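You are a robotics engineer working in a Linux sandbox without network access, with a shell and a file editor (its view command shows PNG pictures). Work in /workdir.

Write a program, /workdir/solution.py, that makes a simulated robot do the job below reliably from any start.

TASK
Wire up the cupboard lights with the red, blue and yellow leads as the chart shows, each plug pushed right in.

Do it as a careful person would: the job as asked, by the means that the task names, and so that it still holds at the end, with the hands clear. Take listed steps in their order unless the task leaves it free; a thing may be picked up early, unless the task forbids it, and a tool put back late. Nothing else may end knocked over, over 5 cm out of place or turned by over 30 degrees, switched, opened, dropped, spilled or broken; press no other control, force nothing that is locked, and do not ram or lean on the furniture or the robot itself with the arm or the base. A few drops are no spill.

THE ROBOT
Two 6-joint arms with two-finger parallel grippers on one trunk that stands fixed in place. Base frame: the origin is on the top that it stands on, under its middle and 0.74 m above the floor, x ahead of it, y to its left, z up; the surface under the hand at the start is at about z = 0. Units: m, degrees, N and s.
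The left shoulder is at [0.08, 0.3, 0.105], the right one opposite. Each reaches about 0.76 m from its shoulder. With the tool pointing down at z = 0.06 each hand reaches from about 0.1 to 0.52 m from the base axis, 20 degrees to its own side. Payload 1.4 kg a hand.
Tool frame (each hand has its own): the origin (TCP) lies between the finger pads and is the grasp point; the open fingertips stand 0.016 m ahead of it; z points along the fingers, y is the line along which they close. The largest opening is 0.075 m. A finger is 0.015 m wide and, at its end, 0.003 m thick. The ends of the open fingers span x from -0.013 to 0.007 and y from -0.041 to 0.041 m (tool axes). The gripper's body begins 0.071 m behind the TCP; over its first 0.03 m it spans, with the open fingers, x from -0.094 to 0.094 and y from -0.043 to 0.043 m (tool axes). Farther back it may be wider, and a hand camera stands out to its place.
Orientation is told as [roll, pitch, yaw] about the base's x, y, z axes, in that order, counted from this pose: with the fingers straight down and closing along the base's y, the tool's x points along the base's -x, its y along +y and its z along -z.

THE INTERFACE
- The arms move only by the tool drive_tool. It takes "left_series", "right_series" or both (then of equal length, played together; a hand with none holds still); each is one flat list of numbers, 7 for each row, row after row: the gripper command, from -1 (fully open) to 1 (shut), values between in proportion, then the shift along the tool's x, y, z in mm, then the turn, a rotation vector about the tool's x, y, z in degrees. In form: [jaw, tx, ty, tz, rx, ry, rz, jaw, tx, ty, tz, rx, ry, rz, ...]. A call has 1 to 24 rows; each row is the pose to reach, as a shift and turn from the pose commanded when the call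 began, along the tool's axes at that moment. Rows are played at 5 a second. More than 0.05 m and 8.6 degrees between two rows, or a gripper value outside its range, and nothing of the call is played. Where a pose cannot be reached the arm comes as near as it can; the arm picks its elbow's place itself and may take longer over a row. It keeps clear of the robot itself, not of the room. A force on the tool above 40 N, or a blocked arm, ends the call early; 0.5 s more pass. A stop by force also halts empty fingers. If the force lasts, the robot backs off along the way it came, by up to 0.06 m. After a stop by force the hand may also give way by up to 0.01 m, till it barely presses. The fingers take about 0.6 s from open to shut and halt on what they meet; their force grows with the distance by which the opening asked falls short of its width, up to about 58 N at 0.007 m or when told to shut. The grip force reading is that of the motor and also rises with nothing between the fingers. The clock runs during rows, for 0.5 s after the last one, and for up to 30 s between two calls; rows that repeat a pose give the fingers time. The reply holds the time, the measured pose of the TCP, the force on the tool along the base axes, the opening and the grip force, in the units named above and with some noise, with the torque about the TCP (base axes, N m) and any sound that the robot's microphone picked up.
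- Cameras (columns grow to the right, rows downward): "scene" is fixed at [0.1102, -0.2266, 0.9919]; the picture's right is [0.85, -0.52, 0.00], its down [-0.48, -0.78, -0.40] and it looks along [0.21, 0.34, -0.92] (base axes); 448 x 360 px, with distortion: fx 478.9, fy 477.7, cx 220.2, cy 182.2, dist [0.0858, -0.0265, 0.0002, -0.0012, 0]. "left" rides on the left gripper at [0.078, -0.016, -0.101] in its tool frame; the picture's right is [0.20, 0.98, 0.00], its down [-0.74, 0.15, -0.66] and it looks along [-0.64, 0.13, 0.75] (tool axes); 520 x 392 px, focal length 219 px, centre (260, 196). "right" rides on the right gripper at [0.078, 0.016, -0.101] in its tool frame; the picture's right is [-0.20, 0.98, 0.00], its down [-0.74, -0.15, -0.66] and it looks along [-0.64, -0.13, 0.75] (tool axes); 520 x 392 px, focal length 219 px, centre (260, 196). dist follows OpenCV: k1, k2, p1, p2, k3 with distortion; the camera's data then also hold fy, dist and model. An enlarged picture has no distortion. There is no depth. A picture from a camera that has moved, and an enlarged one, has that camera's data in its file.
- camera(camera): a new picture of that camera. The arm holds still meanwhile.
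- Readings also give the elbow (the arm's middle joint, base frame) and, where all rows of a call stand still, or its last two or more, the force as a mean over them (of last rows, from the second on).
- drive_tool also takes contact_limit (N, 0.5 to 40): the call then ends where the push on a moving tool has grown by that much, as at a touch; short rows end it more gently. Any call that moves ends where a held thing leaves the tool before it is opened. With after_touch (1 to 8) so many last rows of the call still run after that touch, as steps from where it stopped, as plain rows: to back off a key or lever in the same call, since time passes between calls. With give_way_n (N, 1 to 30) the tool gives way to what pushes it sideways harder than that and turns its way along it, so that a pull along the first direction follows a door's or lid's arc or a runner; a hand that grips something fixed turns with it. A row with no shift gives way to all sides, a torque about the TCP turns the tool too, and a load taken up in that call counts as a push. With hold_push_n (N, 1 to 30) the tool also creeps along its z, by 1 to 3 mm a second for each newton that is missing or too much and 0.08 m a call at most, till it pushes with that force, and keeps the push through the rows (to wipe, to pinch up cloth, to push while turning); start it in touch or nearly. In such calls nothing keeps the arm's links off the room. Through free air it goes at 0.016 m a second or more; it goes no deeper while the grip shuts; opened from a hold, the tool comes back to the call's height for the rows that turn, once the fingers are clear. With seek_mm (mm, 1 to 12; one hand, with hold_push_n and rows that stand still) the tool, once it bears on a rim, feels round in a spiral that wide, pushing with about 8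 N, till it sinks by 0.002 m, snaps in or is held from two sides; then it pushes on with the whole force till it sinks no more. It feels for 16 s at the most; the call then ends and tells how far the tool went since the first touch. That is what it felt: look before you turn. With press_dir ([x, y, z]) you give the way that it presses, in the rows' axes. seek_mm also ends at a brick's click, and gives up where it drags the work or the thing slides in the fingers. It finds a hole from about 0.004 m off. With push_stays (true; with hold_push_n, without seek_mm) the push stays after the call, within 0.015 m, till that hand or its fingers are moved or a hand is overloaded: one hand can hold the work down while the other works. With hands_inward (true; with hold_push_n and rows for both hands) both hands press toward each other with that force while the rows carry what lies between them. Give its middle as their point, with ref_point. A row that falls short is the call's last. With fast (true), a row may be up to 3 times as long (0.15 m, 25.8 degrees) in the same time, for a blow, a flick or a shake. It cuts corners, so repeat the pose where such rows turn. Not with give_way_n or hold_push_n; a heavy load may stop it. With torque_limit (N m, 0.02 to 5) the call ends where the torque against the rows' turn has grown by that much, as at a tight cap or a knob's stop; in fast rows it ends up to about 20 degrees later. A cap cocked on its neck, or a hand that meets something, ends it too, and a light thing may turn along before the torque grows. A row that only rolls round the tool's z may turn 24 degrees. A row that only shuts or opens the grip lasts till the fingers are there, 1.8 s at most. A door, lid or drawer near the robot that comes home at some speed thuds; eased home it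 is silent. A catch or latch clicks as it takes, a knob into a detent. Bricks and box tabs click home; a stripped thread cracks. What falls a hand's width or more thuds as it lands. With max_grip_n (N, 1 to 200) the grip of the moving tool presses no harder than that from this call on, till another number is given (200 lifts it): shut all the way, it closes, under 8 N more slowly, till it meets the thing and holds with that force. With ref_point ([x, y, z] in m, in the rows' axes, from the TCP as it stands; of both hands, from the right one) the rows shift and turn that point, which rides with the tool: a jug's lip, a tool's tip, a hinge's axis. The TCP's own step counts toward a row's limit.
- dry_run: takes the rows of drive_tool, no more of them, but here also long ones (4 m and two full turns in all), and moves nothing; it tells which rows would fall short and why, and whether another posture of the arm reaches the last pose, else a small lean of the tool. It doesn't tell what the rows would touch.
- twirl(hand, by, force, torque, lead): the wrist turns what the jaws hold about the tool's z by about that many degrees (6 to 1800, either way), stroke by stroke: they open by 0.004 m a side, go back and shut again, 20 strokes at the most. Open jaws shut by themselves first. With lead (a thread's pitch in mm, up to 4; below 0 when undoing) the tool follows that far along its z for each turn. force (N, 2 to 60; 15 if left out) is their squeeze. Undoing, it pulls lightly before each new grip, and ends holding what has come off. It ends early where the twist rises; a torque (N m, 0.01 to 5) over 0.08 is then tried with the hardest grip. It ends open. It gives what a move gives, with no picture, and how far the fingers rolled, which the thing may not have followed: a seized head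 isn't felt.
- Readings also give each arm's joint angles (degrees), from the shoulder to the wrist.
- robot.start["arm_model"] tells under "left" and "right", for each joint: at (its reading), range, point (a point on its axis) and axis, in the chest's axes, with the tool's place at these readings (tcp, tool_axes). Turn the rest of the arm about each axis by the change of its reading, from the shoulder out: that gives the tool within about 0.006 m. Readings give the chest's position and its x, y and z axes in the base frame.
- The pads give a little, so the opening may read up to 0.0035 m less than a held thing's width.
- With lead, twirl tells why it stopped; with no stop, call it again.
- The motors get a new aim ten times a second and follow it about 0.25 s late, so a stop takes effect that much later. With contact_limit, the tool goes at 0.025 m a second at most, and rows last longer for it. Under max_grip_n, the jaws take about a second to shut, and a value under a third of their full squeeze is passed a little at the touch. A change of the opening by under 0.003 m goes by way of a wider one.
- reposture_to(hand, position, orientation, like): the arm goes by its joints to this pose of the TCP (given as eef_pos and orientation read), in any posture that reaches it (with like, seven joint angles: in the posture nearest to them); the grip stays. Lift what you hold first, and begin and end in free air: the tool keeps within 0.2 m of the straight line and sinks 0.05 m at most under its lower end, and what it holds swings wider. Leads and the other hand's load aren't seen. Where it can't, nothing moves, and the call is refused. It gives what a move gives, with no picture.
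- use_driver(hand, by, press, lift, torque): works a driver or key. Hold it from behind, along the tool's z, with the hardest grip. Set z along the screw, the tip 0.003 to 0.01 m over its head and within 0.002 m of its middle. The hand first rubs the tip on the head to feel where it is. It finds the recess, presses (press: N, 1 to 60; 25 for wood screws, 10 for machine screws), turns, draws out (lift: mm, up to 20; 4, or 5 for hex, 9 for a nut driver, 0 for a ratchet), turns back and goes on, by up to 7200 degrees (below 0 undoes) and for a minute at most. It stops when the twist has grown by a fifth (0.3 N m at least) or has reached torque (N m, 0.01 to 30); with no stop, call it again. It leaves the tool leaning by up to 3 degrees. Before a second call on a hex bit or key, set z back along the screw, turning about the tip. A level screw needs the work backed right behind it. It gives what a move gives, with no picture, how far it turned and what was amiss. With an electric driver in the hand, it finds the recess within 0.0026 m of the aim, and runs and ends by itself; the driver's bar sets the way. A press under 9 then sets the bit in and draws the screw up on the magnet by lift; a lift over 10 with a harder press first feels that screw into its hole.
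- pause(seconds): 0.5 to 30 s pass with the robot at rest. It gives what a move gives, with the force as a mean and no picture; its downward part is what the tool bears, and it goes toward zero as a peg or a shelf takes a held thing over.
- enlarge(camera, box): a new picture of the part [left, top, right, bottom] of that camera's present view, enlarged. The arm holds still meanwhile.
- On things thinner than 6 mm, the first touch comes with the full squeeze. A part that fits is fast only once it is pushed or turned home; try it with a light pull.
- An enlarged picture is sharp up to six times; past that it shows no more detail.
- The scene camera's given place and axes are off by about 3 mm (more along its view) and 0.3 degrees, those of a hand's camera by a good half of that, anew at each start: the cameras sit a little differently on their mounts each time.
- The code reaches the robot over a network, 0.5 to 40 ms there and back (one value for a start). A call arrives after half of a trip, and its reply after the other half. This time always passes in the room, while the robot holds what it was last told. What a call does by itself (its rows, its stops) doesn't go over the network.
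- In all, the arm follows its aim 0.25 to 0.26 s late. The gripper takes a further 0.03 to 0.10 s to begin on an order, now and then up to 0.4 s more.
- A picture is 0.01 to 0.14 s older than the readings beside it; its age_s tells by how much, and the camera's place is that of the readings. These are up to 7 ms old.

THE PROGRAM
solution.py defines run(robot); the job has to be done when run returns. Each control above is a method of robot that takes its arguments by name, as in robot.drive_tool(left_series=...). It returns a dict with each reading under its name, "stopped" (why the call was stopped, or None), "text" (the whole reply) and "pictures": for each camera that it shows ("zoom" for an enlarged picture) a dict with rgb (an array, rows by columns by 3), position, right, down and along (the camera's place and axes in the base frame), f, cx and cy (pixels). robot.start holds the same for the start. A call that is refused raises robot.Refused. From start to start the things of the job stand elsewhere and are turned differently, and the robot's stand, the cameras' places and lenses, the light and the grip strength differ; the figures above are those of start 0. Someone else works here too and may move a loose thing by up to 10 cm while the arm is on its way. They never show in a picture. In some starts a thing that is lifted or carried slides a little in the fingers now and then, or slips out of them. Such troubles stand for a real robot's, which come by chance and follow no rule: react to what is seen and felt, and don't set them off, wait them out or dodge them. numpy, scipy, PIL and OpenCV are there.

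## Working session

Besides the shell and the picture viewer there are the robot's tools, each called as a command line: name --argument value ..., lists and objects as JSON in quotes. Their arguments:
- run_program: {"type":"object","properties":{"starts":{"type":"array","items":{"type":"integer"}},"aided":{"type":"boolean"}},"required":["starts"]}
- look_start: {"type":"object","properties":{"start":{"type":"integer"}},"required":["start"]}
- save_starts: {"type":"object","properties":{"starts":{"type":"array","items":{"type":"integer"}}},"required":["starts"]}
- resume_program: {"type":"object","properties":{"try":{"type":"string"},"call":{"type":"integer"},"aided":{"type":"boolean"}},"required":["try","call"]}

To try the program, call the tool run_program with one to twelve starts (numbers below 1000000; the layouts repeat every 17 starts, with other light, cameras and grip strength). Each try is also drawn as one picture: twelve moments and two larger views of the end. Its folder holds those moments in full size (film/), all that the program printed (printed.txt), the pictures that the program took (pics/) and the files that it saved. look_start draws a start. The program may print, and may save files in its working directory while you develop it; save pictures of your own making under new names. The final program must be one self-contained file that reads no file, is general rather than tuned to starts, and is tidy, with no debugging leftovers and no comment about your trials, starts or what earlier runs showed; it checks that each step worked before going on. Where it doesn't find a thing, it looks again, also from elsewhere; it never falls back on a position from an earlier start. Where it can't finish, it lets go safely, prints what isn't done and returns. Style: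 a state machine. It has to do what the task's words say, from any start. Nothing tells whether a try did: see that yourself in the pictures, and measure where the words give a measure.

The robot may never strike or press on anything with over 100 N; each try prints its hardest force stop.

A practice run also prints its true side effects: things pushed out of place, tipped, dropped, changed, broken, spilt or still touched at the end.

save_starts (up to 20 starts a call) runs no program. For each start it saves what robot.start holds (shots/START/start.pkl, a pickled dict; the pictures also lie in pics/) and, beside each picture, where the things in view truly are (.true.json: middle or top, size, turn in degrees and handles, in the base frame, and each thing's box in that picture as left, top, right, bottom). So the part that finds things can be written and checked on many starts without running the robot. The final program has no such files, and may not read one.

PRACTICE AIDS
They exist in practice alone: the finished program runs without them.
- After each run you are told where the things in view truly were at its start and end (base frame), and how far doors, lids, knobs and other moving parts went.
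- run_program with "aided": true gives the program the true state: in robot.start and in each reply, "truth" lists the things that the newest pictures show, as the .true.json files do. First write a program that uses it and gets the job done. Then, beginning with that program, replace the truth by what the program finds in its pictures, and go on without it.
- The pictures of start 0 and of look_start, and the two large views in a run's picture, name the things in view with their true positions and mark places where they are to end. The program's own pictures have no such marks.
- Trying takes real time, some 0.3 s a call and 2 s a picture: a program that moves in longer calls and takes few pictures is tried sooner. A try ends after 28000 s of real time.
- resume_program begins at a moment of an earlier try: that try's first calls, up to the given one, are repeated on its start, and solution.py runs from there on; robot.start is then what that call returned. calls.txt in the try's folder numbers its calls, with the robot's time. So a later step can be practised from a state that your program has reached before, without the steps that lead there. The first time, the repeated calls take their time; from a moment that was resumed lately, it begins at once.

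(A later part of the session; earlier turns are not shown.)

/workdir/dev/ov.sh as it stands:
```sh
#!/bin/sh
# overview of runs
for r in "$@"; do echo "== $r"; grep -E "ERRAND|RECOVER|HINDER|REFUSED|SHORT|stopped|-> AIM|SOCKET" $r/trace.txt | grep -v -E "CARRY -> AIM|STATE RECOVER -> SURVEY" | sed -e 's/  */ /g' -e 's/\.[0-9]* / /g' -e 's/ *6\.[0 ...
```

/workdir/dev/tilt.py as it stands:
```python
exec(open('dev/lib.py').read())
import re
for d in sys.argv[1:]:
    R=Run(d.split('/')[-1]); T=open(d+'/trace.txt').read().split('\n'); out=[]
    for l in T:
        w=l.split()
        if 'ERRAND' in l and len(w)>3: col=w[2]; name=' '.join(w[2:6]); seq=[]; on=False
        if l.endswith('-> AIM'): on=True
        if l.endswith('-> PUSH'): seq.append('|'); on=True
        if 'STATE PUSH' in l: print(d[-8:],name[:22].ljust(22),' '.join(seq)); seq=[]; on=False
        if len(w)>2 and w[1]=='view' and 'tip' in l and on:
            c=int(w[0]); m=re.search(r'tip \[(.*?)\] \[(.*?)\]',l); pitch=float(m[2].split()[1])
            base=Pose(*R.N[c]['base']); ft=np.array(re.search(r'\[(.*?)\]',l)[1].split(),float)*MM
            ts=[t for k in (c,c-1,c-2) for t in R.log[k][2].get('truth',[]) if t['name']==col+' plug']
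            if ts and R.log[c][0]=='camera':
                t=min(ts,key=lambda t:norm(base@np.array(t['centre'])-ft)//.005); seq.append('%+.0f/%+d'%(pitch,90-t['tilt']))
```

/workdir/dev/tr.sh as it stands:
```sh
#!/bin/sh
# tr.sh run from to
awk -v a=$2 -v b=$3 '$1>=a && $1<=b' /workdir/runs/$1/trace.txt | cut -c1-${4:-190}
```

run_program --starts '[139,156,148,149,150,151,152,146]' --aided true

```text
start 139: the program ran to its end; ended at 423 s after 442 calls; force stops 0; side effects: none; picture: runs/024_start139/film.png
truly, at the start (base frame, m): red link lead middle [0.207, 0.022, 0.003]; red plug middle [0.246, 0.142, 0.007], turned -148.0 degrees; red plug middle [0.285, -0.079, 0.007], turned 147.0 degrees; blue link lead middle [0.269, 0.006, 0.003]; blue plug middle [0.313, 0.067, 0.007], turned -130.0 degrees; blue plug middle [0.335, -0.034, 0.007], turned 150.0 degrees; yellow link lead middle [0.194, 0.085, 0.002]; yellow plug middle [0.32, 0.318, 0.007], turned -149.0 degrees; yellow plug middle [0.253, -0.171, 0.007], turned 137.0 degrees; steel face plate middle [0.472, -0.297, 0.04], turned -92.0 degrees; orange cross screwdriver middle [0.341, 0.395, 0.093], turned 0.0 degrees; grid frame middle [0.297, -0.297, 0.04], turned -88.0 degrees; brown fuse carrier middle [0.457, -0.421, 0.016], turned -90.0 degrees; hinge screw middle [0.28, 0.395, 0.018], turned 0.0 degrees; red fuse carrier middle [0.457, -0.465, 0.016], turned -90.0 degrees; brown fuse carrier middle [0.513, -0.465, 0.016], turned -90.0 degrees
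truly, at the end (base frame, m): red link lead middle [0.292, 0.065, 0.021]; red plug middle [0.362, 0.151, 0.031], turned -81.0 degrees; red plug middle [0.362, -0.017, 0.031], turned 31.0 degrees; blue link lead middle [0.302, -0.108, 0.026]; blue plug middle [0.362, -0.081, 0.031], turned 89.0 degrees; blue plug middle [0.362, -0.135, 0.031], turned 93.0 degrees; yellow link lead middle [0.256, 0.064, 0.01]; yellow plug middle [0.362, 0.298, 0.031], turned -84.0 degrees; yellow plug middle [0.362, -0.171, 0.031], turned 89.0 degrees; orange cross screwdriver middle [0.341, 0.395, 0.093], turned 0.0 degrees; grid frame middle [0.297, -0.297, 0.04], turned -88.0 degrees; hinge screw middle [0.28, 0.395, 0.018], turned 0.0 degrees; steel face plate middle [0.472, -0.297, 0.04], turned -92.0 degrees; brown fuse carrier middle [0.457, -0.421, 0.016], turned -90.0 degrees; red fuse carrier middle [0.513, -0.421, 0.016], turned -90.0 degrees; red fuse carrier middle [0.457, -0.465, 0.016], turned -90.0 degrees
All six plugs are pushed right in.

start 156: the program ran to its end; ended at 464 s after 482 calls; force stops 0; side effects: none; picture: runs/024_start156/film.png
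truly, at the start (base frame, m): red link lead middle [0.207, 0.022, 0.003]; red plug middle [0.246, 0.142, 0.007], turned -148.0 degrees; red plug middle [0.285, -0.079, 0.007], turned 147.0 degrees; blue link lead middle [0.269, 0.006, 0.003]; blue plug middle [0.313, 0.067, 0.007], turned -130.0 degrees; blue plug middle [0.335, -0.034, 0.007], turned 150.0 degrees; yellow link lead middle [0.194, 0.085, 0.002]; yellow plug middle [0.32, 0.318, 0.007], turned -149.0 degrees; yellow plug middle [0.253, -0.171, 0.007], turned 137.0 degrees; steel face plate middle [0.472, -0.297, 0.04], turned -92.0 degrees; orange cross screwdriver middle [0.341, 0.395, 0.093], turned 0.0 degrees; grid frame middle [0.297, -0.297, 0.04], turned -88.0 degrees; brown fuse carrier middle [0.457, -0.421, 0.016], turned -90.0 degrees; red fuse carrier middle [0.513, -0.421, 0.016], turned -90.0 degrees; red fuse carrier middle [0.457, -0.465, 0.016], turned -90.0 degrees; brown fuse carrier middle [0.513, -0.465, 0.016], turned -90.0 degrees
truly, at the end (base frame, m): red link lead middle [0.292, 0.066, 0.023]; red plug middle [0.362, 0.151, 0.032], turned -134.0 degrees; red plug middle [0.362, -0.017, 0.031], turned 74.0 degrees; blue link lead middle [0.302, -0.108, 0.025]; blue plug middle [0.362, -0.081, 0.031], turned 94.0 degrees; blue plug middle [0.362, -0.135, 0.031], turned 70.0 degrees; yellow link lead middle [0.257, 0.064, 0.009]; yellow plug middle [0.362, 0.298, 0.031], turned -80.0 degrees; yellow plug middle [0.362, -0.171, 0.031], turned 72.0 degrees; orange cross screwdriver middle [0.341, 0.395, 0.093], turned 0.0 degrees; grid frame middle [0.297, -0.297, 0.04], turned -88.0 degrees; hinge screw middle [0.28, 0.395, 0.018], turned 0.0 degrees; steel face plate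 middle [0.472, -0.297, 0.04], turned -92.0 degrees; brown fuse carrier middle [0.457, -0.421, 0.016], turned -90.0 degrees; red fuse carrier middle [0.513, -0.421, 0.016], turned -90.0 degrees; red fuse carrier middle [0.457, -0.465, 0.016], turned -90.0 degrees
All six plugs are pushed right in.

start 148: the program ran to its end; ended at 542 s after 548 calls; force stops 0; side effects: none; picture: runs/024_start148/film.png
truly, at the start (base frame, m): red link lead middle [0.247, 0.137, 0.003]; red plug middle [0.278, 0.259, 0.007], turned -125.0 degrees; blue link lead middle [0.213, -0.075, 0.003]; blue plug middle [0.257, -0.014, 0.007], turned -134.0 degrees; blue plug middle [0.279, -0.115, 0.007], turned 153.0 degrees; yellow link lead middle [0.195, 0.092, 0.002]; yellow plug middle [0.3, 0.335, 0.007], turned -150.0 degrees; yellow plug middle [0.276, -0.158, 0.007], turned 149.0 degrees; steel face plate middle [0.472, -0.297, 0.04], turned -92.0 degrees; orange cross screwdriver middle [0.341, 0.395, 0.093], turned 0.0 degrees; grid frame middle [0.297, -0.297, 0.04], turned -88.0 degrees; brown fuse carrier middle [0.457, -0.421, 0.016], turned -90.0 degrees; hinge screw middle [0.28, 0.395, 0.018], turned 0.0 degrees; red fuse carrier middle [0.457, -0.465, 0.016], turned -90.0 degrees; hinge screw middle [0.24, 0.395, 0.018], turned 0.0 degrees; brown fuse carrier middle [0.513, -0.465, 0.016], turned -90.0 degrees
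truly, at the end (base frame, m): red link lead middle [0.292, 0.066, 0.023]; red plug middle [0.362, 0.151, 0.031], turned -119.0 degrees; red plug middle [0.362, -0.017, 0.031], turned 78.0 degrees; blue link lead middle [0.302, -0.108, 0.026]; blue plug middle [0.362, -0.081, 0.031], turned 133.0 degrees; blue plug middle [0.362, -0.135, 0.031], turned 99.0 degrees; yellow link lead middle [0.258, 0.063, 0.009]; yellow plug middle [0.362, 0.298, 0.031], turned -86.0 degrees; yellow plug middle [0.362, -0.171, 0.031], turned 68.0 degrees; orange cross screwdriver middle [0.341, 0.395, 0.093], turned 0.0 degrees; grid frame middle [0.297, -0.297, 0.04], turned -88.0 degrees; hinge screw middle [0.28, 0.395, 0.018], turned 0.0 degrees; hinge screw middle [0.24, 0.395, 0.018], turned 0.0 degrees; steel face plate middle [0.472, -0.297, 0.04], turned -92.0 degrees; brown fuse carrier middle [0.457, -0.421, 0.016], turned -90.0 degrees; red fuse carrier middle [0.513, -0.421, 0.016], turned -90.0 degrees
All six plugs are pushed right in.

start 149: the program ran to its end; ended at 451 s after 458 calls; force stops 0; side effects: none; picture: runs/024_start149/film.png
truly, at the start (base frame, m): red link lead middle [0.197, 0.128, 0.003]; red plug middle [0.25, 0.012, 0.007], turned 95.0 degrees; yellow link lead middle [0.242, 0.097, 0.002]; yellow plug middle [0.346, 0.341, 0.007], turned -140.0 degrees; yellow plug middle [0.324, -0.152, 0.007], turned 139.0 degrees; steel face plate middle [0.472, -0.297, 0.04], turned -92.0 degrees; orange cross screwdriver middle [0.341, 0.395, 0.093], turned 0.0 degrees; grid frame middle [0.297, -0.297, 0.04], turned -88.0 degrees; brown fuse carrier middle [0.457, -0.421, 0.016], turned -90.0 degrees; red fuse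 carrier middle [0.513, -0.421, 0.016], turned -90.0 degrees; red fuse carrier middle [0.457, -0.465, 0.016], turned -90.0 degrees; brown fuse carrier middle [0.513, -0.465, 0.016], turned -90.0 degrees; wiring chart middle [0.606, 0.151, 0.133], turned -89.0 degrees; white fuse module middle [0.302, -0.528, 0.018], turned -85.0 degrees; blue switch module middle [0.225, -0.528, 0.02], turned -94.0 degrees; appliance switch leaflet middle [0.664, -0.5, 0.133], turned -90.0 degrees
truly, at the end (base frame, m): red link lead middle [0.292, 0.066, 0.023]; red plug middle [0.362, 0.151, 0.031], turned -122.0 degrees; red plug middle [0.362, -0.017, 0.031], turned 170.0 degrees; blue link lead middle [0.306, -0.12, 0.031]; blue plug middle [0.362, -0.081, 0.031], turned 89.0 degrees; blue plug middle [0.362, -0.135, 0.031], turned 124.0 degrees; yellow link lead middle [0.262, 0.069, 0.009]; yellow plug middle [0.362, 0.298, 0.031], turned -78.0 degrees; yellow plug middle [0.362, -0.171, 0.031], turned 86.0 degrees; orange cross screwdriver middle [0.341, 0.395, 0.093], turned 0.0 degrees; hinge screw middle [0.28, 0.395, 0.018], turned 0.0 degrees; grid frame middle [0.297, -0.297, 0.04], turned -88.0 degrees; steel face plate middle [0.472, -0.297, 0.04], turned -92.0 degrees; brown fuse carrier middle [0.457, -0.421, 0.016], turned -90.0 degrees; red fuse carrier middle [0.513, -0.421, 0.016], turned -90.0 degrees; wiring chart middle [0.606, 0.151, 0.133], turned -89.0 degrees
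All six plugs are pushed right in.

start 150: the program ran to its end; ended at 463 s after 506 calls; force stops 0; side effects: none; picture: runs/024_start150/film.png
truly, at the start (base frame, m): red link lead middle [0.221, 0.145, 0.003]; red plug middle [0.278, 0.257, 0.007], turned -139.0 degrees; red plug middle [0.283, 0.032, 0.007], turned 147.0 degrees; blue link lead middle [0.265, -0.057, 0.003]; blue plug middle [0.335, -0.032, 0.007], turned -165.0 degrees; blue plug middle [0.297, -0.127, 0.007], turned 116.0 degrees; yellow link lead middle [0.182, 0.018, 0.002]; yellow plug middle [0.212, 0.281, 0.007], turned -133.0 degrees; yellow plug middle [0.332, -0.197, 0.007], turned 166.0 degrees; steel face plate middle [0.472, -0.297, 0.04], turned -92.0 degrees; orange cross screwdriver middle [0.341, 0.395, 0.093], turned 0.0 degrees; grid frame middle [0.297, -0.297, 0.04], turned -88.0 degrees; brown fuse carrier middle [0.457, -0.421, 0.016], turned -90.0 degrees; red fuse carrier middle [0.457, -0.465, 0.016], turned -90.0 degrees; brown fuse carrier middle [0.513, -0.465, 0.016], turned -90.0 degrees; blue switch module middle [0.225, -0.528, 0.02], turned -94.0 degrees
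truly, at the end (base frame, m): red link lead middle [0.292, 0.066, 0.022]; red plug middle [0.362, 0.151, 0.031], turned -99.0 degrees; red plug middle [0.362, -0.017, 0.031], turned 64.0 degrees; blue link lead middle [0.302, -0.108, 0.025]; blue plug middle [0.362, -0.081, 0.031], turned 57.0 degrees; blue plug middle [0.362, -0.135, 0.031], turned 59.0 degrees; yellow link lead middle [0.256, 0.06, 0.01]; yellow plug middle [0.362, 0.298, 0.031], turned -90.0 degrees; yellow plug middle [0.362, -0.171, 0.031], turned 124.0 degrees; orange cross screwdriver middle [0.341, 0.395, 0.093], turned 0.0 degrees; hinge screw middle [0.28, 0.395, 0.018], turned 0.0 degrees; grid frame middle [0.297, -0.297, 0.04], turned -88.0 degrees; steel face plate middle [0.472, -0.297, 0.04], turned -92.0 degrees; brown fuse carrier middle [0.457, -0.421, 0.016], turned -90.0 degrees; red fuse carrier middle [0.513, -0.421, 0.016], turned -90.0 degrees; red fuse carrier middle [0.457, -0.465, 0.016], turned -90.0 degrees
All six plugs are pushed right in.

start 151: the program ran to its end; ended at 460 s after 584 calls; force stops 0; side effects: none; picture: runs/024_start151/film.png
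truly, at the start (base frame, m): red link lead middle [0.237, 0.145, 0.003]; red plug middle [0.338, 0.221, 0.007], turned -165.0 degrees; red plug middle [0.243, 0.017, 0.007], turned 121.0 degrees; blue link lead middle [0.236, -0.086, 0.003]; blue plug middle [0.299, -0.044, 0.007], turned -154.0 degrees; yellow link lead middle [0.203, 0.021, 0.002]; yellow plug middle [0.328, -0.21, 0.007], turned 159.0 degrees; steel face plate middle [0.472, -0.297, 0.04], turned -92.0 degrees; orange cross screwdriver middle [0.341, 0.395, 0.093], turned 0.0 degrees; grid frame middle [0.297, -0.297, 0.04], turned -88.0 degrees; brown fuse carrier middle [0.457, -0.421, 0.016], turned -90.0 degrees; red fuse carrier middle [0.513, -0.421, 0.016], turned -90.0 degrees; red fuse carrier middle [0.457, -0.465, 0.016], turned -90.0 degrees; brown fuse carrier middle [0.513, -0.465, 0.016], turned -90.0 degrees; white fuse module middle [0.302, -0.528, 0.018], turned -85.0 degrees; blue switch module middle [0.225, -0.528, 0.02], turned -94.0 degrees
truly, at the end (base frame, m): red link lead middle [0.292, 0.066, 0.022]; red plug middle [0.362, 0.151, 0.031], turned -92.0 degrees; red plug middle [0.362, -0.017, 0.031], turned 88.0 degrees; blue link lead middle [0.302, -0.108, 0.026]; blue plug middle [0.362, -0.081, 0.031], turned 94.0 degrees; blue plug middle [0.362, -0.135, 0.031], turned 87.0 degrees; yellow link lead middle [0.255, 0.062, 0.01]; yellow plug middle [0.362, 0.298, 0.031], turned -84.0 degrees; yellow plug middle [0.362, -0.171, 0.031], turned 89.0 degrees; orange cross screwdriver middle [0.341, 0.395, 0.093], turned 0.0 degrees; grid frame middle [0.297, -0.297, 0.04], turned -88.0 degrees; hinge screw middle [0.28, 0.395, 0.018], turned 0.0 degrees;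 steel face plate middle [0.472, -0.297, 0.04], turned -92.0 degrees; brown fuse carrier middle [0.457, -0.421, 0.016], turned -90.0 degrees; red fuse carrier middle [0.513, -0.421, 0.016], turned -90.0 degrees; red fuse carrier middle [0.457, -0.465, 0.016], turned -90.0 degrees
All six plugs are pushed right in.

start 152: the program ran to its end; ended at 381 s after 392 calls; force stops 0; side effects: none; picture: runs/024_start152/film.png
truly, at the start (base frame, m): red link lead middle [0.2, 0.012, 0.003]; red plug middle [0.23, 0.134, 0.007], turned -104.0 degrees; red plug middle [0.288, -0.082, 0.007], turned 168.0 degrees; blue link lead middle [0.261, -0.106, 0.003]; blue plug middle [0.297, -0.04, 0.007], turned 5.0 degrees; blue plug middle [0.331, -0.137, 0.007], turned 153.0 degrees; yellow link lead middle [0.174, 0.079, 0.002]; yellow plug middle [0.329, 0.294, 0.007], turned -153.0 degrees; yellow plug middle [0.2, -0.182, 0.007], turned 127.0 degrees; steel face plate middle [0.472, -0.297, 0.04], turned -92.0 degrees; orange cross screwdriver middle [0.341, 0.395, 0.093], turned 0.0 degrees; grid frame middle [0.297, -0.297, 0.04], turned -88.0 degrees; brown fuse carrier middle [0.457, -0.421, 0.016], turned -90.0 degrees; red fuse carrier middle [0.457, -0.465, 0.016], turned -90.0 degrees; wiring chart middle [0.614, 0.129, 0.133], turned -96.0 degrees; white fuse module middle [0.302, -0.528, 0.018], turned -85.0 degrees
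truly, at the end (base frame, m): red link lead middle [0.292, 0.066, 0.023]; red plug middle [0.362, 0.151, 0.031], turned -132.0 degrees; red plug middle [0.362, -0.017, 0.031], turned 86.0 degrees; blue link lead middle [0.302, -0.108, 0.026]; blue plug middle [0.362, -0.081, 0.031], turned 71.0 degrees; blue plug middle [0.362, -0.135, 0.031], turned 132.0 degrees; yellow link lead middle [0.255, 0.064, 0.01]; yellow plug middle [0.362, 0.298, 0.031], turned -96.0 degrees; yellow plug middle [0.362, -0.171, 0.031], turned 69.0 degrees; orange cross screwdriver middle [0.341, 0.395, 0.093], turned 0.0 degrees; hinge screw middle [0.28, 0.395, 0.018], turned 0.0 degrees; grid frame middle [0.297, -0.297, 0.04], turned -88.0 degrees; steel face plate middle [0.472, -0.297, 0.04], turned -92.0 degrees; brown fuse carrier middle [0.457, -0.421, 0.016], turned -90.0 degrees; red fuse carrier middle [0.513, -0.421, 0.016], turned -90.0 degrees; red fuse carrier middle [0.457, -0.465, 0.016], turned -90.0 degrees
All six plugs are pushed right in.

start 146: the program ran to its end; ended at 438 s after 544 calls; force stops 0; side effects: none; picture: runs/024_start146/film.png
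truly, at the start (base frame, m): red link lead middle [0.156, 0.136, 0.003]; red plug middle [0.236, 0.233, 0.007], turned -9.0 degrees; red plug middle [0.193, 0.013, 0.007], turned 133.0 degrees; blue link lead middle [0.226, -0.013, 0.003]; blue plug middle [0.283, 0.036, 0.007], turned -14.0 degrees; blue plug middle [0.282, -0.067, 0.007], turned 65.0 degrees; yellow link lead middle [0.219, 0.042, 0.004]; yellow plug middle [0.274, 0.289, 0.007], turned -9.0 degrees; yellow plug middle [0.293, -0.204, 0.007], turned 16.0 degrees; steel face plate middle [0.422, -0.297, 0.04], turned -92.0 degrees; brown fuse carrier middle [0.407, -0.421, 0.016], turned -90.0 degrees; grid frame middle [0.247, -0.297, 0.04], turned -88.0 degrees; red fuse carrier middle [0.463, -0.421, 0.016], turned -90.0 degrees; red fuse carrier middle [0.407, -0.465, 0.016], turned -90.0 degrees; wiring chart middle [0.567, 0.167, 0.133], turned -87.0 degrees; brown fuse carrier middle [0.463, -0.465, 0.016], turned -90.0 degrees
truly, at the end (base frame, m): red link lead middle [0.244, 0.068, 0.015]; red plug middle [0.312, 0.151, 0.031], turned -91.0 degrees; red plug middle [0.311, -0.016, 0.031], turned -96.0 degrees; blue link lead middle [0.252, -0.108, 0.026]; blue plug middle [0.312, -0.081, 0.031], turned 87.0 degrees; blue plug middle [0.312, -0.135, 0.031], turned 153.0 degrees; yellow link lead middle [0.224, 0.061, 0.012]; yellow plug middle [0.311, 0.298, 0.032], turned -133.0 degrees; yellow plug middle [0.312, -0.171, 0.031], turned 116.0 degrees; orange cross screwdriver middle [0.291, 0.395, 0.093], turned 0.0 degrees; hinge screw middle [0.23, 0.395, 0.018], turned 0.0 degrees; grid frame middle [0.247, -0.297, 0.04], turned -88.0 degrees; steel face plate middle [0.422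, -0.297, 0.04], turned -92.0 degrees; brown fuse carrier middle [0.407, -0.421, 0.016], turned -90.0 degrees; red fuse carrier middle [0.463, -0.421, 0.016], turned -90.0 degrees; red fuse carrier middle [0.407, -0.465, 0.016], turned -90.0 degrees
All six plugs are pushed right in.
```

```bash
cd /workdir; python3 dev/depth.py runs/024_*; python3 dev/tilt.py runs/024_start139 runs/024_start156 runs/024_start146; dev/ov.sh runs/024_start156 runs/024_start146 runs/024_start148
```

```text
first pushes 48 hist {-4.2: 1, -0.8: 1, -0.7: 1, -0.5: 1, -0.4: 3, -0.3: 10, -0.2: 14, -0.1: 10, -0.0: 6, 0.1: 1}
steps Counter({7: 33, 6: 15}) snaps 47 blocked 0 max F 28.1
inspect {-0.7: 1, -0.5: 4, -0.4: 4, -0.3: 6, -0.2: 15, -0.1: 12, 0.0: 5, 0.5: 1}
024_start139 131 red switch IN right False 7 True False 27.2 8.7 -0.5 LET_GO
024_start139 181 red driver OUT left False 7 False False 28.1 6.4 -4.2 LET_GO
024_start139 207 red driver OUT left True 6 True False 16.4 9.8 -0.1 LET_GO
024_start148 348 yellow light B LINK False 7 True False 23.7 7.6 -0.7 LET_GO
024_start148 374 yellow light B LINK True 6 False False 9.2 8.5 -0.5 LET_GO
024_start156 363 yellow light B LINK False 7 True False 21.4 7.5 -0.8 LET_GO
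024_start156 389 yellow light B LINK True 6 False False 17.2 8.4 -0.4 LET_GO
[(-0.5, '024_start146', '530'), (-0.5, '024_start150', '486'), (-0.7, '024_start150', '496'), (-0.5, '024_start156', '459'), (-0.5, '024_start156', '472')]
start139 red switch IN right    -0/-1 +0/-1 -1/-2 -0/-2 -1/-2 -0/-2 | +0/-1 -0/-1 +0/-1 +0/-1 +0/-1 -0/-1 -0/-1
start139 red driver OUT left    -0/+1 -0/+1 -1/+1 -1/+1 -1/+1 -1/+1 | -0/+2 -0/+2 -0/+2 +0/+2 +0/+2 +0/+2 +0/+2
start139 red driver OUT left    | +1/+2 +1/+2 +0/+1 +0/+1 -1/+0 -1/+0
start139 blue switch OUT right  -0/-1 -0/-1 +0/+0 -0/-1 -0/-1 -0/-1 | -0/-1 +0/+0 +0/+0 +0/+0 +0/+0 -0/-1 +0/+0
start139 blue light B IN        -0/+0 +0/+0 +0/+0 +0/+0 +0/+0 +0/+0 | -0/+0 +0/+0 +0/+0 -0/+0 -0/+0 +0/+0
start139 yellow light B LINK    +0/-1 -0/-1 -0/-1 -0/-1 -0/-1 -0/-1 | -0/-1 +0/+0 +0/+0 +0/+0 -0/+0 -1/-1 +0/+0
start139 yellow light A IN      +0/-1 -0/-1 -0/-1 -0/-1 -1/-2 -0/-1 | -0/-1 +0/-1 +0/+0 +0/+0 +0/+0 -1/-1 +0/+0
start156 red switch IN right    -0/+0 +0/+0 -0/+0 -0/+0 -0/-1 -0/+0 | +0/+0 +0/+0 -0/+0 -0/+0 -0/-1 +0/+0
start156 red driver OUT left    +0/+1 +0/+1 -0/+1 -1/+1 -1/+1 -0/+1 | -0/+1 -0/+1 -0/+1 +0/+1 +0/+2 -0/+1 +0/+2
start156 blue switch OUT right  -0/+0 +0/+0 -0/+0 -0/+0 -0/+0 -0/+0 -0/+0 +0/+1 +0/+0 +0/+0 -0/+0 +0/+1 -0/+1 +0/+1 -0/+0 +0/+0 +0/+0 +0/+0 | +0/+1 +0/+0 -0/+0 +0/+1 +0/+1 -1/+0 -0/+0
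start156 blue light B IN        +0/+0 +0/-1 +0/-1 -0/-1 -0/-1 +0/-1 | -0/-1 -0/-1 -0/-1 +0/+0 +0/+0 -0/-1 -0/-1
start156 yellow light B LINK    -0/-1 -0/-1 +1/+0 +1/+0 +1/+0 +1/+0 | +1/+0 +0/-1 +0/-1 +0/-1 +0/-1 -0/-2 -0/-2
start156 yellow light B LINK    | -0/-1 -0/-1 -0/-1 -0/-1 +0/-1 +0/-1
start156 yellow light A IN      +0/-1 -0/-1 +0/-1 +0/-1 +0/-1 +0/-1 | +0/-1 -0/-1 -0/-1 -0/-1 +0/-1 -0/-2 +0/+0
start146 red switch IN right    +0/+1 +0/+1 -0/+1 -0/+1 -1/+1 -1/+0 | -0/+1 +0/+1 +0/+1 +0/+1 +0/+1 -0/+1 -0/+1
start146 red driver OUT left    -1/-1 +0/+0 +0/-1 +0/-1 +0/-1 +1/-1 | +1/-1 +0/-1 +0/-1 +0/-1 -0/-1 -1/+0 -0/+0
start146 blue switch OUT right  -0/-1 +0/+0 +0/+0 +0/+0 -0/+0 +0/+0 | +0/+0 -0/+0 -0/+0 -0/+0 -0/+0 -0/+0
start146 blue light B IN        -0/+0 -0/+0 +0/+0 -0/+0 +0/+0 +0/+0 | +0/+0 +0/+0 -0/+0 -0/+0 -0/+0 +0/+0
start146 yellow light B LINK    -0/+0 -0/+0 -0/+0 -0/+0 -0/+1 +0/+1 | -0/+1 -0/+1 -0/+1 +0/+1 -0/+1 +0/+1
start146 yellow light A IN      -0/+0 -0/+0 +0/+0 +1/+0 +1/+0 +1/+1 | +1/+1 +1/+1 +0/+1 -0/+1 -0/+1 -1/+1 +0/+3
== runs/024_start156
7 ERRAND yellow light B LINK right plug [-108 -237] h-11 open 32 spot [-144 -234] h0
30 ERRAND blue light B IN right plug [-26 -96] h4 open 32 spot [ -48 -240] h0
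55 ERRAND blue switch OUT right plug [ -84 -116] h30 open 18 pitch 0 pinch [-129 -143 0 ] h51 tail 53 spot [ -48 -186] h0
73 ERRAND blue switch OUT right plug [ -52 -170] h14 open 32 spot [ -48 -192] h0
93 ERRAND red switch IN right plug [ -75 -147] h-15 open 32 
141 ERRAND red driver OUT left plug [-117 85] h30 open 32 
191 ERRAND blue switch OUT right plug [ -52 -193] h-0 open 32 
221 STATE AIM -> AIM
236 STATE AIM -> AIM
275 ERRAND blue light B IN right plug [ -31 -249] h-19 open 32 
325 ERRAND yellow light B LINK right plug [-144 -240] h-6 open 32 
371 STATE LET_GO -> TAKE_IN_SOCKET
377 STATE TAKE_IN_SOCKET -> PUSH
401 ERRAND yellow light A IN left plug [-42 253] h5 open 24 
== runs/024_start146
121 ERRAND yellow light B LINK right plug [ -19 -268] h-0 open 18 pitch 0 pinch [-109 -238 0 ] h-57 tail 95 spot [-145 -169] h23
143 ERRAND blue light B IN right plug [ -30 -133] h-9 open 32 spot [ -48 -198] h0
170 ERRAND blue switch OUT right plug [-70 -81] h24 open 32 spot [ -48 -138] h0
197 ERRAND red switch IN right plug [-140 -58] h-41 open 32 pitch 8 spot [-56 -78] h0
218 ERRAND red switch IN right plug [-55 -80] h-10 open 32 
270 ERRAND red driver OUT left plug [-85 154] h51 open 32 
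324 ERRAND blue switch OUT right plug [ -51 -140] h-1 open 32 
373 ERRAND blue light B IN right plug [ -16 -236] h-7 open 32 
421 ERRAND yellow light B LINK right plug [-147 -202] h14 open 32 
469 ERRAND yellow light A IN left plug [-36 225] h15 open 32 
== runs/024_start148
7 ERRAND yellow light B LINK right plug [ -85 -224] h-7 open 32 spot [-144 -234] h0
34 ERRAND blue light B IN right plug [ -83 -178] h2 open 32 spot [ -48 -198] h0
56 ERRAND blue switch OUT right plug [-102 -74] h38 open 32 spot [ -56 -132] h0
76 ERRAND red switch IN right plug [-29 -25] h-12 open 32 
130 ERRAND red driver OUT left plug [-94 150] h57 open 32 
180 ERRAND blue switch OUT right plug [ -58 -128] h1 open 32 
206 STATE AIM -> AIM
221 STATE AIM -> AIM
260 ERRAND blue light B IN right plug [ -14 -234] h-5 open 32 
310 ERRAND yellow light B LINK right plug [-145 -240] h-7 open 32 
356 STATE LET_GO -> TAKE_IN_SOCKET
362 STATE TAKE_IN_SOCKET -> PUSH
394 ERRAND yellow light A IN left plug [-63 272] h15 open 18 pitch 0 pinch [-138 240 0 ] h48 tail 82 spot [-48 234] h0
415 ERRAND yellow light A IN left plug [-56 265] h21 open 18 pitch 0 pinch [-126 232 0 ] h57 tail 78 spot [-56 234] h0
436 ERRAND yellow light A IN left plug [-62 261] h18 open 18 pitch 0 pinch [-130 235 0 ] h52 tail 73 spot [-64 234] h0
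457 ERRAND yellow light A IN left plug [-71 263] h21 open 18 pitch 0 pinch [-110 250 0 ] h6 tail 42 spot [-48 234] h0
473 ERRAND yellow light A IN left plug [-47 233] h-7 open 32 
```

```bash
cd /workdir && dev/tr.sh 024_start139 165 207 175; echo; dev/tr.sh 024_start156 205 254 175
```

```text
165     view 6 l [-27.   85.   30.9] [ -1.2 -14.4   1.9] tip [-1.6  0.2 -0.1] [ 0.2 -0.9  0.8]
166     drive l [-23.9  84.2  30.3] [ -1.5 -14.4   2.2] F [-4.3  0.4 -0.6] lag [-0.3  0.5 -0.9 -0.4 -0.3 -0.5] gap 12.0   
167     view 6 l [-24.1  84.6  30.2] [ -1.4 -14.4   2.2] tip [ 1.3 -0.2 -0.8] [ 0.  -0.9  1. ]
167 STATE AIM -> PUSH
168     drive l [-21.9  84.7  30.9] [ -1.3 -13.8   1.5] F [-6.3  1.4 -1.7] lag [-0.6  0.2 -1.1 -2.2  0.5 -0.7] gap 12.0   
169     view 6 l [-22.9  84.8  30.5] [ -1.3 -13.6   1.4] tip [ 2.5 -0.3 -0.8] [ 0.1 -0.1  0.2]
170     drive l [-21.2  85.2  30.8] [ -1.2 -13.7   1.4] F [-8.8  1.6 -2.6] lag [-0.9  0.1 -1.8 -5.1  1.9 -0.8] gap 12.0   
171     view 6 l [-21.9  84.9  30.6] [ -1.3 -13.6   1.4] tip [ 3.5 -0.2 -0.7] [ 0.  -0.1  0.2]
172     drive l [-19.4  84.9  31. ] [ -1.4 -13.8   1.3] F [-12.4   1.8  -2.8] lag [-1.2 -0.  -2.4 -7.8  3.4 -0.8] gap 11.9   
173     view 6 l [-20.3  85.   30.6] [ -1.3 -13.6   1.2] tip [ 5.2 -0.2 -0.7] [ 0.  -0.2  0. ]
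174     drive l [-18.   85.2  30.9] [ -1.2 -13.7   1.1] F [-16.3   0.2  -4.2] lag [ -1.7  -0.2  -3.1 -10.7   4.6  -0.8] gap 11.9   
175     view 6 l [-19.2  85.2  30.5] [ -1.1 -13.5   1. ] tip [ 6.2 -0.1 -0.9] [ 0.2  0.  -0.1]
176     drive l [-18.2  85.1  30.7] [ -1.2 -13.6   1. ] F [-19.2   1.7  -3.5] lag [ -2.1  -0.3  -3.8 -13.7   6.   -0.9] gap 11.9   
177     view 6 l [-19.2  85.2  30.5] [ -1.1 -13.4   0.9] tip [ 6.3 -0.1 -0.9] [ 0.2  0.1 -0.2]
178     drive l [-17.4  85.8  31. ] [ -1.2 -13.7   0.9] F [-23.4   0.5  -5.6] lag [ -2.6  -0.6  -4.7 -18.5   8.3  -0.5] gap 11.9   
179     view 6 l [-19.1  85.3  30.5] [ -1.2 -13.4   0.8] tip [ 6.3  0.  -0.9] [ 0.2  0.1 -0.3]
180     drive l [-17.5  85.3  31.1] [ -1.2 -13.7   1. ] F [-28.1  -0.4  -5.7] lag [ -3.3  -0.9  -5.7 -23.4  10.5  -0.6] gap 11.9   
181     view 6 l [-19.   85.4  30.5] [ -1.2 -13.4   0.8] tip [ 6.4  0.  -0.9] [ 0.2  0.1 -0.3]
181 STATE PUSH -> LET_GO
182     drive l [-23.5  84.   29.4] [ -1.3 -12.4   0.5] F [-0.3 -1.7  1.7] lag [-0.3 -0.1 -0.2 -0.8  0.7  0. ] gap 11.9   
183     drive l [-22.9  85.2  29.8] [ -0.9 -12.6   0.6] F [-2.3  0.4  0.1] lag [-0.3 -0.1 -0.1 -1.   0.3 -0. ] gap 23.9   
184     drive l [-27.8  83.9  71.1] [ -1.3 -13.3   1. ] F [ 0.7  1.9 -0.9] lag [ 0.4 -0.6 -0.7  0.7  0.6  0.6] gap 23.9   
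185     view 8 l [-25.8  87.2  70.2] [ -0.9 -13.5   1.4] 
186     view 0 l [-25.8  87.2  70.2] [ -0.9 -13.5   1.4] 
186     locate [-4.2 86.7 31. ] h0 share 0.99 step [-4.2 -0.3  0. ] [-2.2  1.   0.2]
187     drive l [-33.3  86.7  82.6] [  0.1 -14.4  -0.1] F [-0.4  0.8 -1.4] lag [ 0.5 -1.1 -0.7  0.4  0.6 -0.8] gap 23.9   
188     view 8 l [-32.8  87.3  81.8] [  0.3 -14.4   0. ] 
189     view 0 l [-32.8  87.3  81.8] [  0.3 -14.4   0. ] 
189     locate [-4.1 86.7 31. ] h0 share 0.99 step [-4.1 -0.3  0. ] [-2.2  1.   0.3]
189 STATE LET_GO -> TAKE_IN_SOCKET
190     drive l [-24.5  86.6  43.9] [  0.3 -14.9   0. ] F [-0.5 -0.6  1.4] lag [-0.6  0.7  0.6 -0.6  0.3 -0.8] gap 23.9   
191     view 7 l [-25.   86.1  43.6] [  0.4 -14.9  -0.4] 
192     drive l [-22.9  86.1  30.8] [ -0.5 -15.1   0.5] F [-0.6 -0.9  2.1] lag [-0.3  1.   0.6 -0.4 -0.2  0.8] gap 23.9   
193     view 7 l [-22.8  86.5  30.8] [ -0.3 -15.2   0.3] 
194     drive l [-23.1  85.7  30.7] [ -0.6 -15.1   0.4] F [-1.9  0.4  3.4] lag [-0.4  0.8  0.7 -0.4 -0.   0.7] gap 12.0   
195     view 0 l [-23.1  85.7  30.7] [ -0.6 -15.1   0.4] tip [ 4.6 -1.  -0.4] [-2.4  1.1  0.4]
195     locate [-3.9 87.  30.7] h-1 share 1.00 step [ 0.5  1.1 -0.1] [ 2.4 -0.  -1.2]
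195 STATE TAKE_IN_SOCKET -> PUSH
196     drive l [-22.5  85.2  31. ] [ -0.8 -15.3   1.7] F [ 0.3 -1.   6.8] lag [-0.2 -0.1  1.4 -3.5  1.5  0.6] gap 12.0   
197     view 6 l [-23.1  84.9  30.7] [ -0.8 -15.1   1.6] tip [ 5.  -0.3 -0.4] [-0.2  1.1  0.2]
198     drive l [-22.3  84.8  31.1] [ -1.  -15.5   1.6] F [-0.9 -2.3  4.9] lag [-0.3 -0.4  1.1 -6.6  3.6  0.6] gap 12.0   
199     view 6 l [-23.2  84.9  30.7] [ -1.  -15.3   1.6] tip [ 5.  -0.4 -0.2] [-0.4  0.8  0.2]
200     drive l [-22.3  85.1  30.7] [ -1.1 -15.8   2. ] F [-3.  -2.3  5.7] lag [-0.4 -0.6  0.5 -9.5  5.5  0.3] gap 12.0   
201     view 6 l [-23.   84.9  30.6] [ -1.1 -15.6   1.8] tip [ 5.2 -0.3 -0.2] [-0.5  0.5  0.4]
202     drive l [-21.7  84.8  31. ] [ -0.7 -16.2   1.6] F [-6.  -2.   4.1] lag [ -0.9  -0.8  -0.  -12.3   6.8   0.2] gap 12.0   
203     view 6 l [-22.9  84.8  30.4] [ -0.7 -15.9   1.6] tip [ 5.3 -0.4 -0.2] [-0.1  0.2  0.3]
204     drive l [-17.2  85.1  30.5] [ -0.5 -17.4   1.8] F [-7.2 -1.3  2.2] lag [ -1.2  -1.   -0.8 -14.1   7.7  -0. ] gap 12.0 snap  
205     view 6 l [-18.6  84.8  30. ] [ -0.5 -17.1   1.6] tip [ 9.5 -0.4 -0.1] [ 0.1 -0.9  0.4]
206     drive l [-17.5  85.   30.1] [ -0.6 -17.3   1.7] F [-16.4  -1.    0. ] lag [ -1.9   0.   -2.8 -15.    8.1  -0.7] gap 12.0   
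207     view 6 l [-18.3  85.   29.8] [ -0.5 -17.2   1.6] tip [ 9.8 -0.2 -0.3] [ 0.1 -1.   0.4]
207 STATE PUSH -> LET_GO

205     view 0 r [ -68.7 -192.3    8.6] [  0.2 -15.5  -1.2] tip [-43.7 -48.3 -25.1] [-0.2  0.5 -0.2]
205     locate [ -51.7 -192.3    6.2] h-1 share 0.95 step [1.  1.  0.2] [-1.9 -0.1 -1.2]
205 STATE TAKE_PLUG -> CARRY
206     drive r [ -48.8 -146.    36.7] [  2.6 -15.8  -0.3] F [-5.4 -2.2 -0.8] lag [-0.2  1.3 -0.5 -1.  -0.4 -0.5] gap 11.8   
206 STATE CARRY -> AIM
207     view 6 r [ -48.9 -145.9   36.3] [  2.4 -15.9  -0.3] tip [-23.   -0.3   3.1] [-0.  -0.1  0. ]
208     drive r [ -42.4 -147.3   33.5] [  2.2 -15.7  -0.2] F [-4.2 -3.4 -1.6] lag [-0.3  1.3 -1.1 -0.7 -0.7 -0.5] gap 11.8   
209     view 6 r [ -42.6 -146.9   33.5] [  2.2 -15.6  -0.1] tip [-16.6  -1.3   0.1] [-0.2  0.1  0.2]
210     view 0 r [ -42.6 -146.9   33.5] [  2.2 -15.6  -0.1] tip [-16.6  -1.3   0.1] [-0.2  0.1  0.2]
210     locate [ -25.7 -146.3   31.2] h0 share 0.89 step [-0.   0.   0.1] [ 0.1 -0.2  0.1]
211     drive r [ -32.7 -143.4   33.7] [  2.6 -15.8  -0.5] F [-4.6 -2.3 -1.1] lag [-0.3  0.7 -0.2 -0.9 -0.4 -0.3] gap 11.8   
212     view 7 r [ -33.  -143.6   33.6] [  2.7 -15.7  -0.4] tip [-7.1  2.1  0.4] [ 0.4 -0.1  0.2]
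213     drive r [ -29.  -145.    32.8] [  2.9 -15.9  -0.9] F [-2.  -1.2  0.1] lag [-0.3  0.8 -0.5 -0.6 -0.3 -0.3] gap 11.8   
214     view 6 r [ -29.4 -144.6   32.6] [  2.9 -15.8  -0.9] tip [-3.5  0.8 -0.6] [ 0.6 -0.2 -0.3]
215     view 0 r [ -29.4 -144.6   32.6] [  2.9 -15.8  -0.9] tip [-3.5  0.8 -0.6] [ 0.6 -0.2 -0.3]
215     locate [ -12.5 -144.1   30.4] h-0 share 0.86 step [-0. -0.  0.] [ 0.3 -0.  -0.1]
216     drive r [ -28.5 -145.3   32.7] [  2.9 -15.8  -1.1] F [-4.9 -2.3 -1.3] lag [-0.4  0.9 -0.8 -0.6 -0.3 -0.3] gap 11.8   
217     view 6 r [ -28.7 -145.    32.7] [  2.9 -15.8  -1.1] tip [-2.8  0.3 -0.5] [ 0.9 -0.3 -0.5]
218     drive r [ -24.6 -146.6   33.8] [  3.3 -15.8  -1.8] F [-4.3 -1.9  0. ] lag [-0.1  1.1 -0.8 -0.7  0.  -0.3] gap 11.8   
219     view 6 r [ -24.7 -146.6   33.6] [  3.3 -15.8  -1.8] tip [ 1.2 -1.5  0.5] [ 1.2 -0.3 -1.2]
220     drive r [ -24.6 -146.9   33.8] [  3.3 -15.9  -1.8] F [ 0.3  0.5 -0.3] lag [ 0.   0.1 -0.1  0.1 -0.1  0. ] gap 11.8   
221     drive r [ -46.5 -144.8   33.5] [  2.  -15.7  -0.6] F [3.5 1.1 0.7] lag [ 0.2 -1.1  0.9  0.6  0.6  0.3] gap 11.8   
221 STATE AIM -> AIM
222     view 6 r [ -45.8 -144.9   33.2] [  2.  -15.7  -0.8] tip [-19.9   0.4   0. ] [ 0.1 -0.2 -0.5]
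223     drive r [ -40.7 -146.8   33.4] [  2.2 -15.4  -0.2] F [-4.3 -2.5 -1.8] lag [-0.1  1.2 -1.   0.7 -0.3 -0.3] gap 11.8   
224     view 6 r [ -41.8 -146.3   33.5] [  2.1 -15.3  -0. ] tip [-15.9  -0.5   0.1] [0.2 0.3 0.3]
225     view 0 r [ -41.8 -146.3   33.5] [  2.1 -15.3  -0. ] tip [-15.9  -0.5   0.1] [0.2 0.3 0.3]
225     locate [ -24.8 -145.5   31.1] h1 share 0.85 step [ 0.   0.1 -0.1] [0.1 0.  0.2]
226     drive r [ -34.3 -144.6   33.1] [  2.2 -15.4  -0.4] F [-5.2 -2.3 -1.6] lag [-0.4  0.8 -0.5  0.4 -0.5 -0.4] gap 11.8   
227     view 7 r [ -34.5 -144.5   32.8] [  2.2 -15.3  -0.4] tip [-8.5  1.2 -0.6] [0.4 0.3 0.2]
228     drive r [ -30.8 -146.7   33.8] [  2.3 -15.4  -1.1] F [-4.7 -1.9 -0.8] lag [-0.3  1.1 -0.9  0.3 -0.5 -0.5] gap 11.8   
229     view 6 r [ -30.9 -146.5   33.6] [  2.3 -15.4  -1. ] tip [-5.  -1.1  0.2] [ 0.4  0.2 -0.4]
230     view 0 r [ -30.9 -146.5   33.6] [  2.3 -15.4  -1. ] tip [-5.  -1.1  0.2] [ 0.4  0.2 -0.4]
230     locate [ -13.9 -146.1   31.1] h-0 share 0.89 step [ 0. -0. -0.] [ 0.1  0.1 -0. ]
231     drive r [ -25.9 -144.6   34.5] [  2.5 -15.9  -1.3] F [-5.7 -3.1 -1. ] lag [-0.3  1.  -0.6  0.4 -0.6 -0.5] gap 11.8   
232     view 6 r [ -26.  -144.4   34.6] [  2.5 -15.9  -1.3] tip [0.  0.9 1.3] [ 0.8 -0.2 -0.7]
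233     drive r [ -25.7 -146.3   32.8] [  2.2 -15.4  -1.5] F [-5.1 -2.5 -1.5] lag [-0.3  0.9 -0.7  0.  -0.5 -0.5] gap 11.8   
234     view 6 r [ -26.  -146.3   32.6] [  2.2 -15.3  -1.4] tip [-0.  -1.1 -1. ] [ 0.5  0.3 -0.9]
235     drive r [ -25.7 -146.4   32.7] [  2.2 -15.4  -1.4] F [-1.9 -1.  -1.3] lag [ 0.   0.1 -0.1  0.1 -0.1  0. ] gap 11.8   
236     drive r [ -45.9 -146.    33.7] [  1.7 -15.7  -0.7] F [3.2 1.9 0.2] lag [ 0.5 -1.3  1.1 -0.8  0.6  0.5] gap 11.8   
236 STATE AIM -> AIM
237     view 6 r [ -45.3 -146.5   33.3] [  1.6 -15.7  -0.9] tip [-19.3  -1.2  -0.1] [-0.1 -0.  -0.5]
238     drive r [ -41.3 -146.5   32.9] [  1.5 -15.6  -0.8] F [-4.9 -2.7 -1.6] lag [-0.4  1.1 -1.   0.5 -0.8 -1. ] gap 11.8   
239     view 6 r [ -42.1 -145.3   32.9] [  1.5 -15.5  -0.5] tip [-16.1   0.1  -0.5] [-0.1  0.2 -0.2]
240     view 0 r [ -42.1 -145.3   32.9] [  1.5 -15.5  -0.5] tip [-16.1   0.1  -0.5] [-0.1  0.2 -0.2]
240     locate [ -25.1 -144.8   30.4] h-0 share 0.86 step [ 0.   0.  -0.1] [0.1 0.1 0.1]
241     drive r [ -33.3 -144.4   35. ] [  1.8 -15.9  -1. ] F [-5.2 -2.3 -0.6] lag [-0.5  1.  -0.5  0.2 -0.7 -0.5] gap 11.8   
242     view 6 r [ -33.4 -144.3   34.8] [  1.8 -15.9  -0.9] tip [-7.3  1.1  1.4] [ 0.2 -0.1 -0.4]
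243     drive r [ -29.7 -146.6   33.5] [  1.7 -15.7  -1.4] F [-5.3 -2.8 -0.8] lag [-0.2  1.  -0.6  0.1 -0.6 -0.3] gap 11.8   
244     view 6 r [ -30.2 -146.5   33.4] [  1.6 -15.6  -1.3] tip [-4.2 -1.3 -0. ] [-0.   0.1 -0.8]
245     view 0 r [ -30.2 -146.5   33.4] [  1.6 -15.6  -1.3] tip [-4.2 -1.3 -0. ] [-0.   0.1 -0.8]
245     locate [ -13.1 -146.3   30.9] h-1 share 0.87 step [ 0.  -0.1 -0. ] [ 0.1  0.  -0.1]
246     drive r [ -27.6 -145.6   32.8] [  1.6 -15.7  -1.3] F [-5.7 -2.6 -1.1] lag [-0.3  1.  -0.8  0.1 -0.6 -0.2] gap 11.8   
247     view 6 r [ -27.5 -145.4   32.7] [  1.6 -15.7  -1.3] tip [-1.5 -0.2 -0.8] [ 0.1  0.1 -0.9]
248     drive r [ -25.7 -145.4   33.1] [  1.6 -15.7  -1.5] F [-5.3 -3.4 -2.3] lag [-0.4  1.  -0.8 -0.1 -0.6 -0.3] gap 11.8   
249     view 6 r [ -25.7 -145.2   32.7] [  1.6 -15.7  -1.5] tip [ 0.3 -0.2 -0.8] [ 0.1  0.1 -1.1]
249 STATE AIM -> PUSH
250     drive r [ -24.1 -145.4   32.9] [  1.7 -15.7  -0.9] F [-3.8  0.2 -1.7] lag [-0.5  0.6 -0.9 -2.1  0.6 -0.6] gap 11.8   
251     view 6 r [ -25.1 -145.6   32.8] [  1.7 -15.6  -0.7] tip [ 0.9 -0.2 -0.7] [ 0.1  0.2 -0.3]
252     drive r [ -22.8 -145.7   32.9] [  1.8 -15.9  -0.3] F [-5.9 -0.  -3. ] lag [-0.7  0.4 -1.5 -4.7  2.5 -0.1] gap 11.8   
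253     view 6 r [ -23.6 -145.9   32.8] [  1.8 -15.7  -0.3] tip [ 2.4 -0.2 -0.7] [0.2 0.1 0.2]
254     drive r [ -20.7 -145.    32.8] [  2.  -16.1  -0.6] F [-12.4  -3.   -3.3] lag [-1.1  0.4 -2.3 -7.1  4.4 -0.2] gap 11.8   
```

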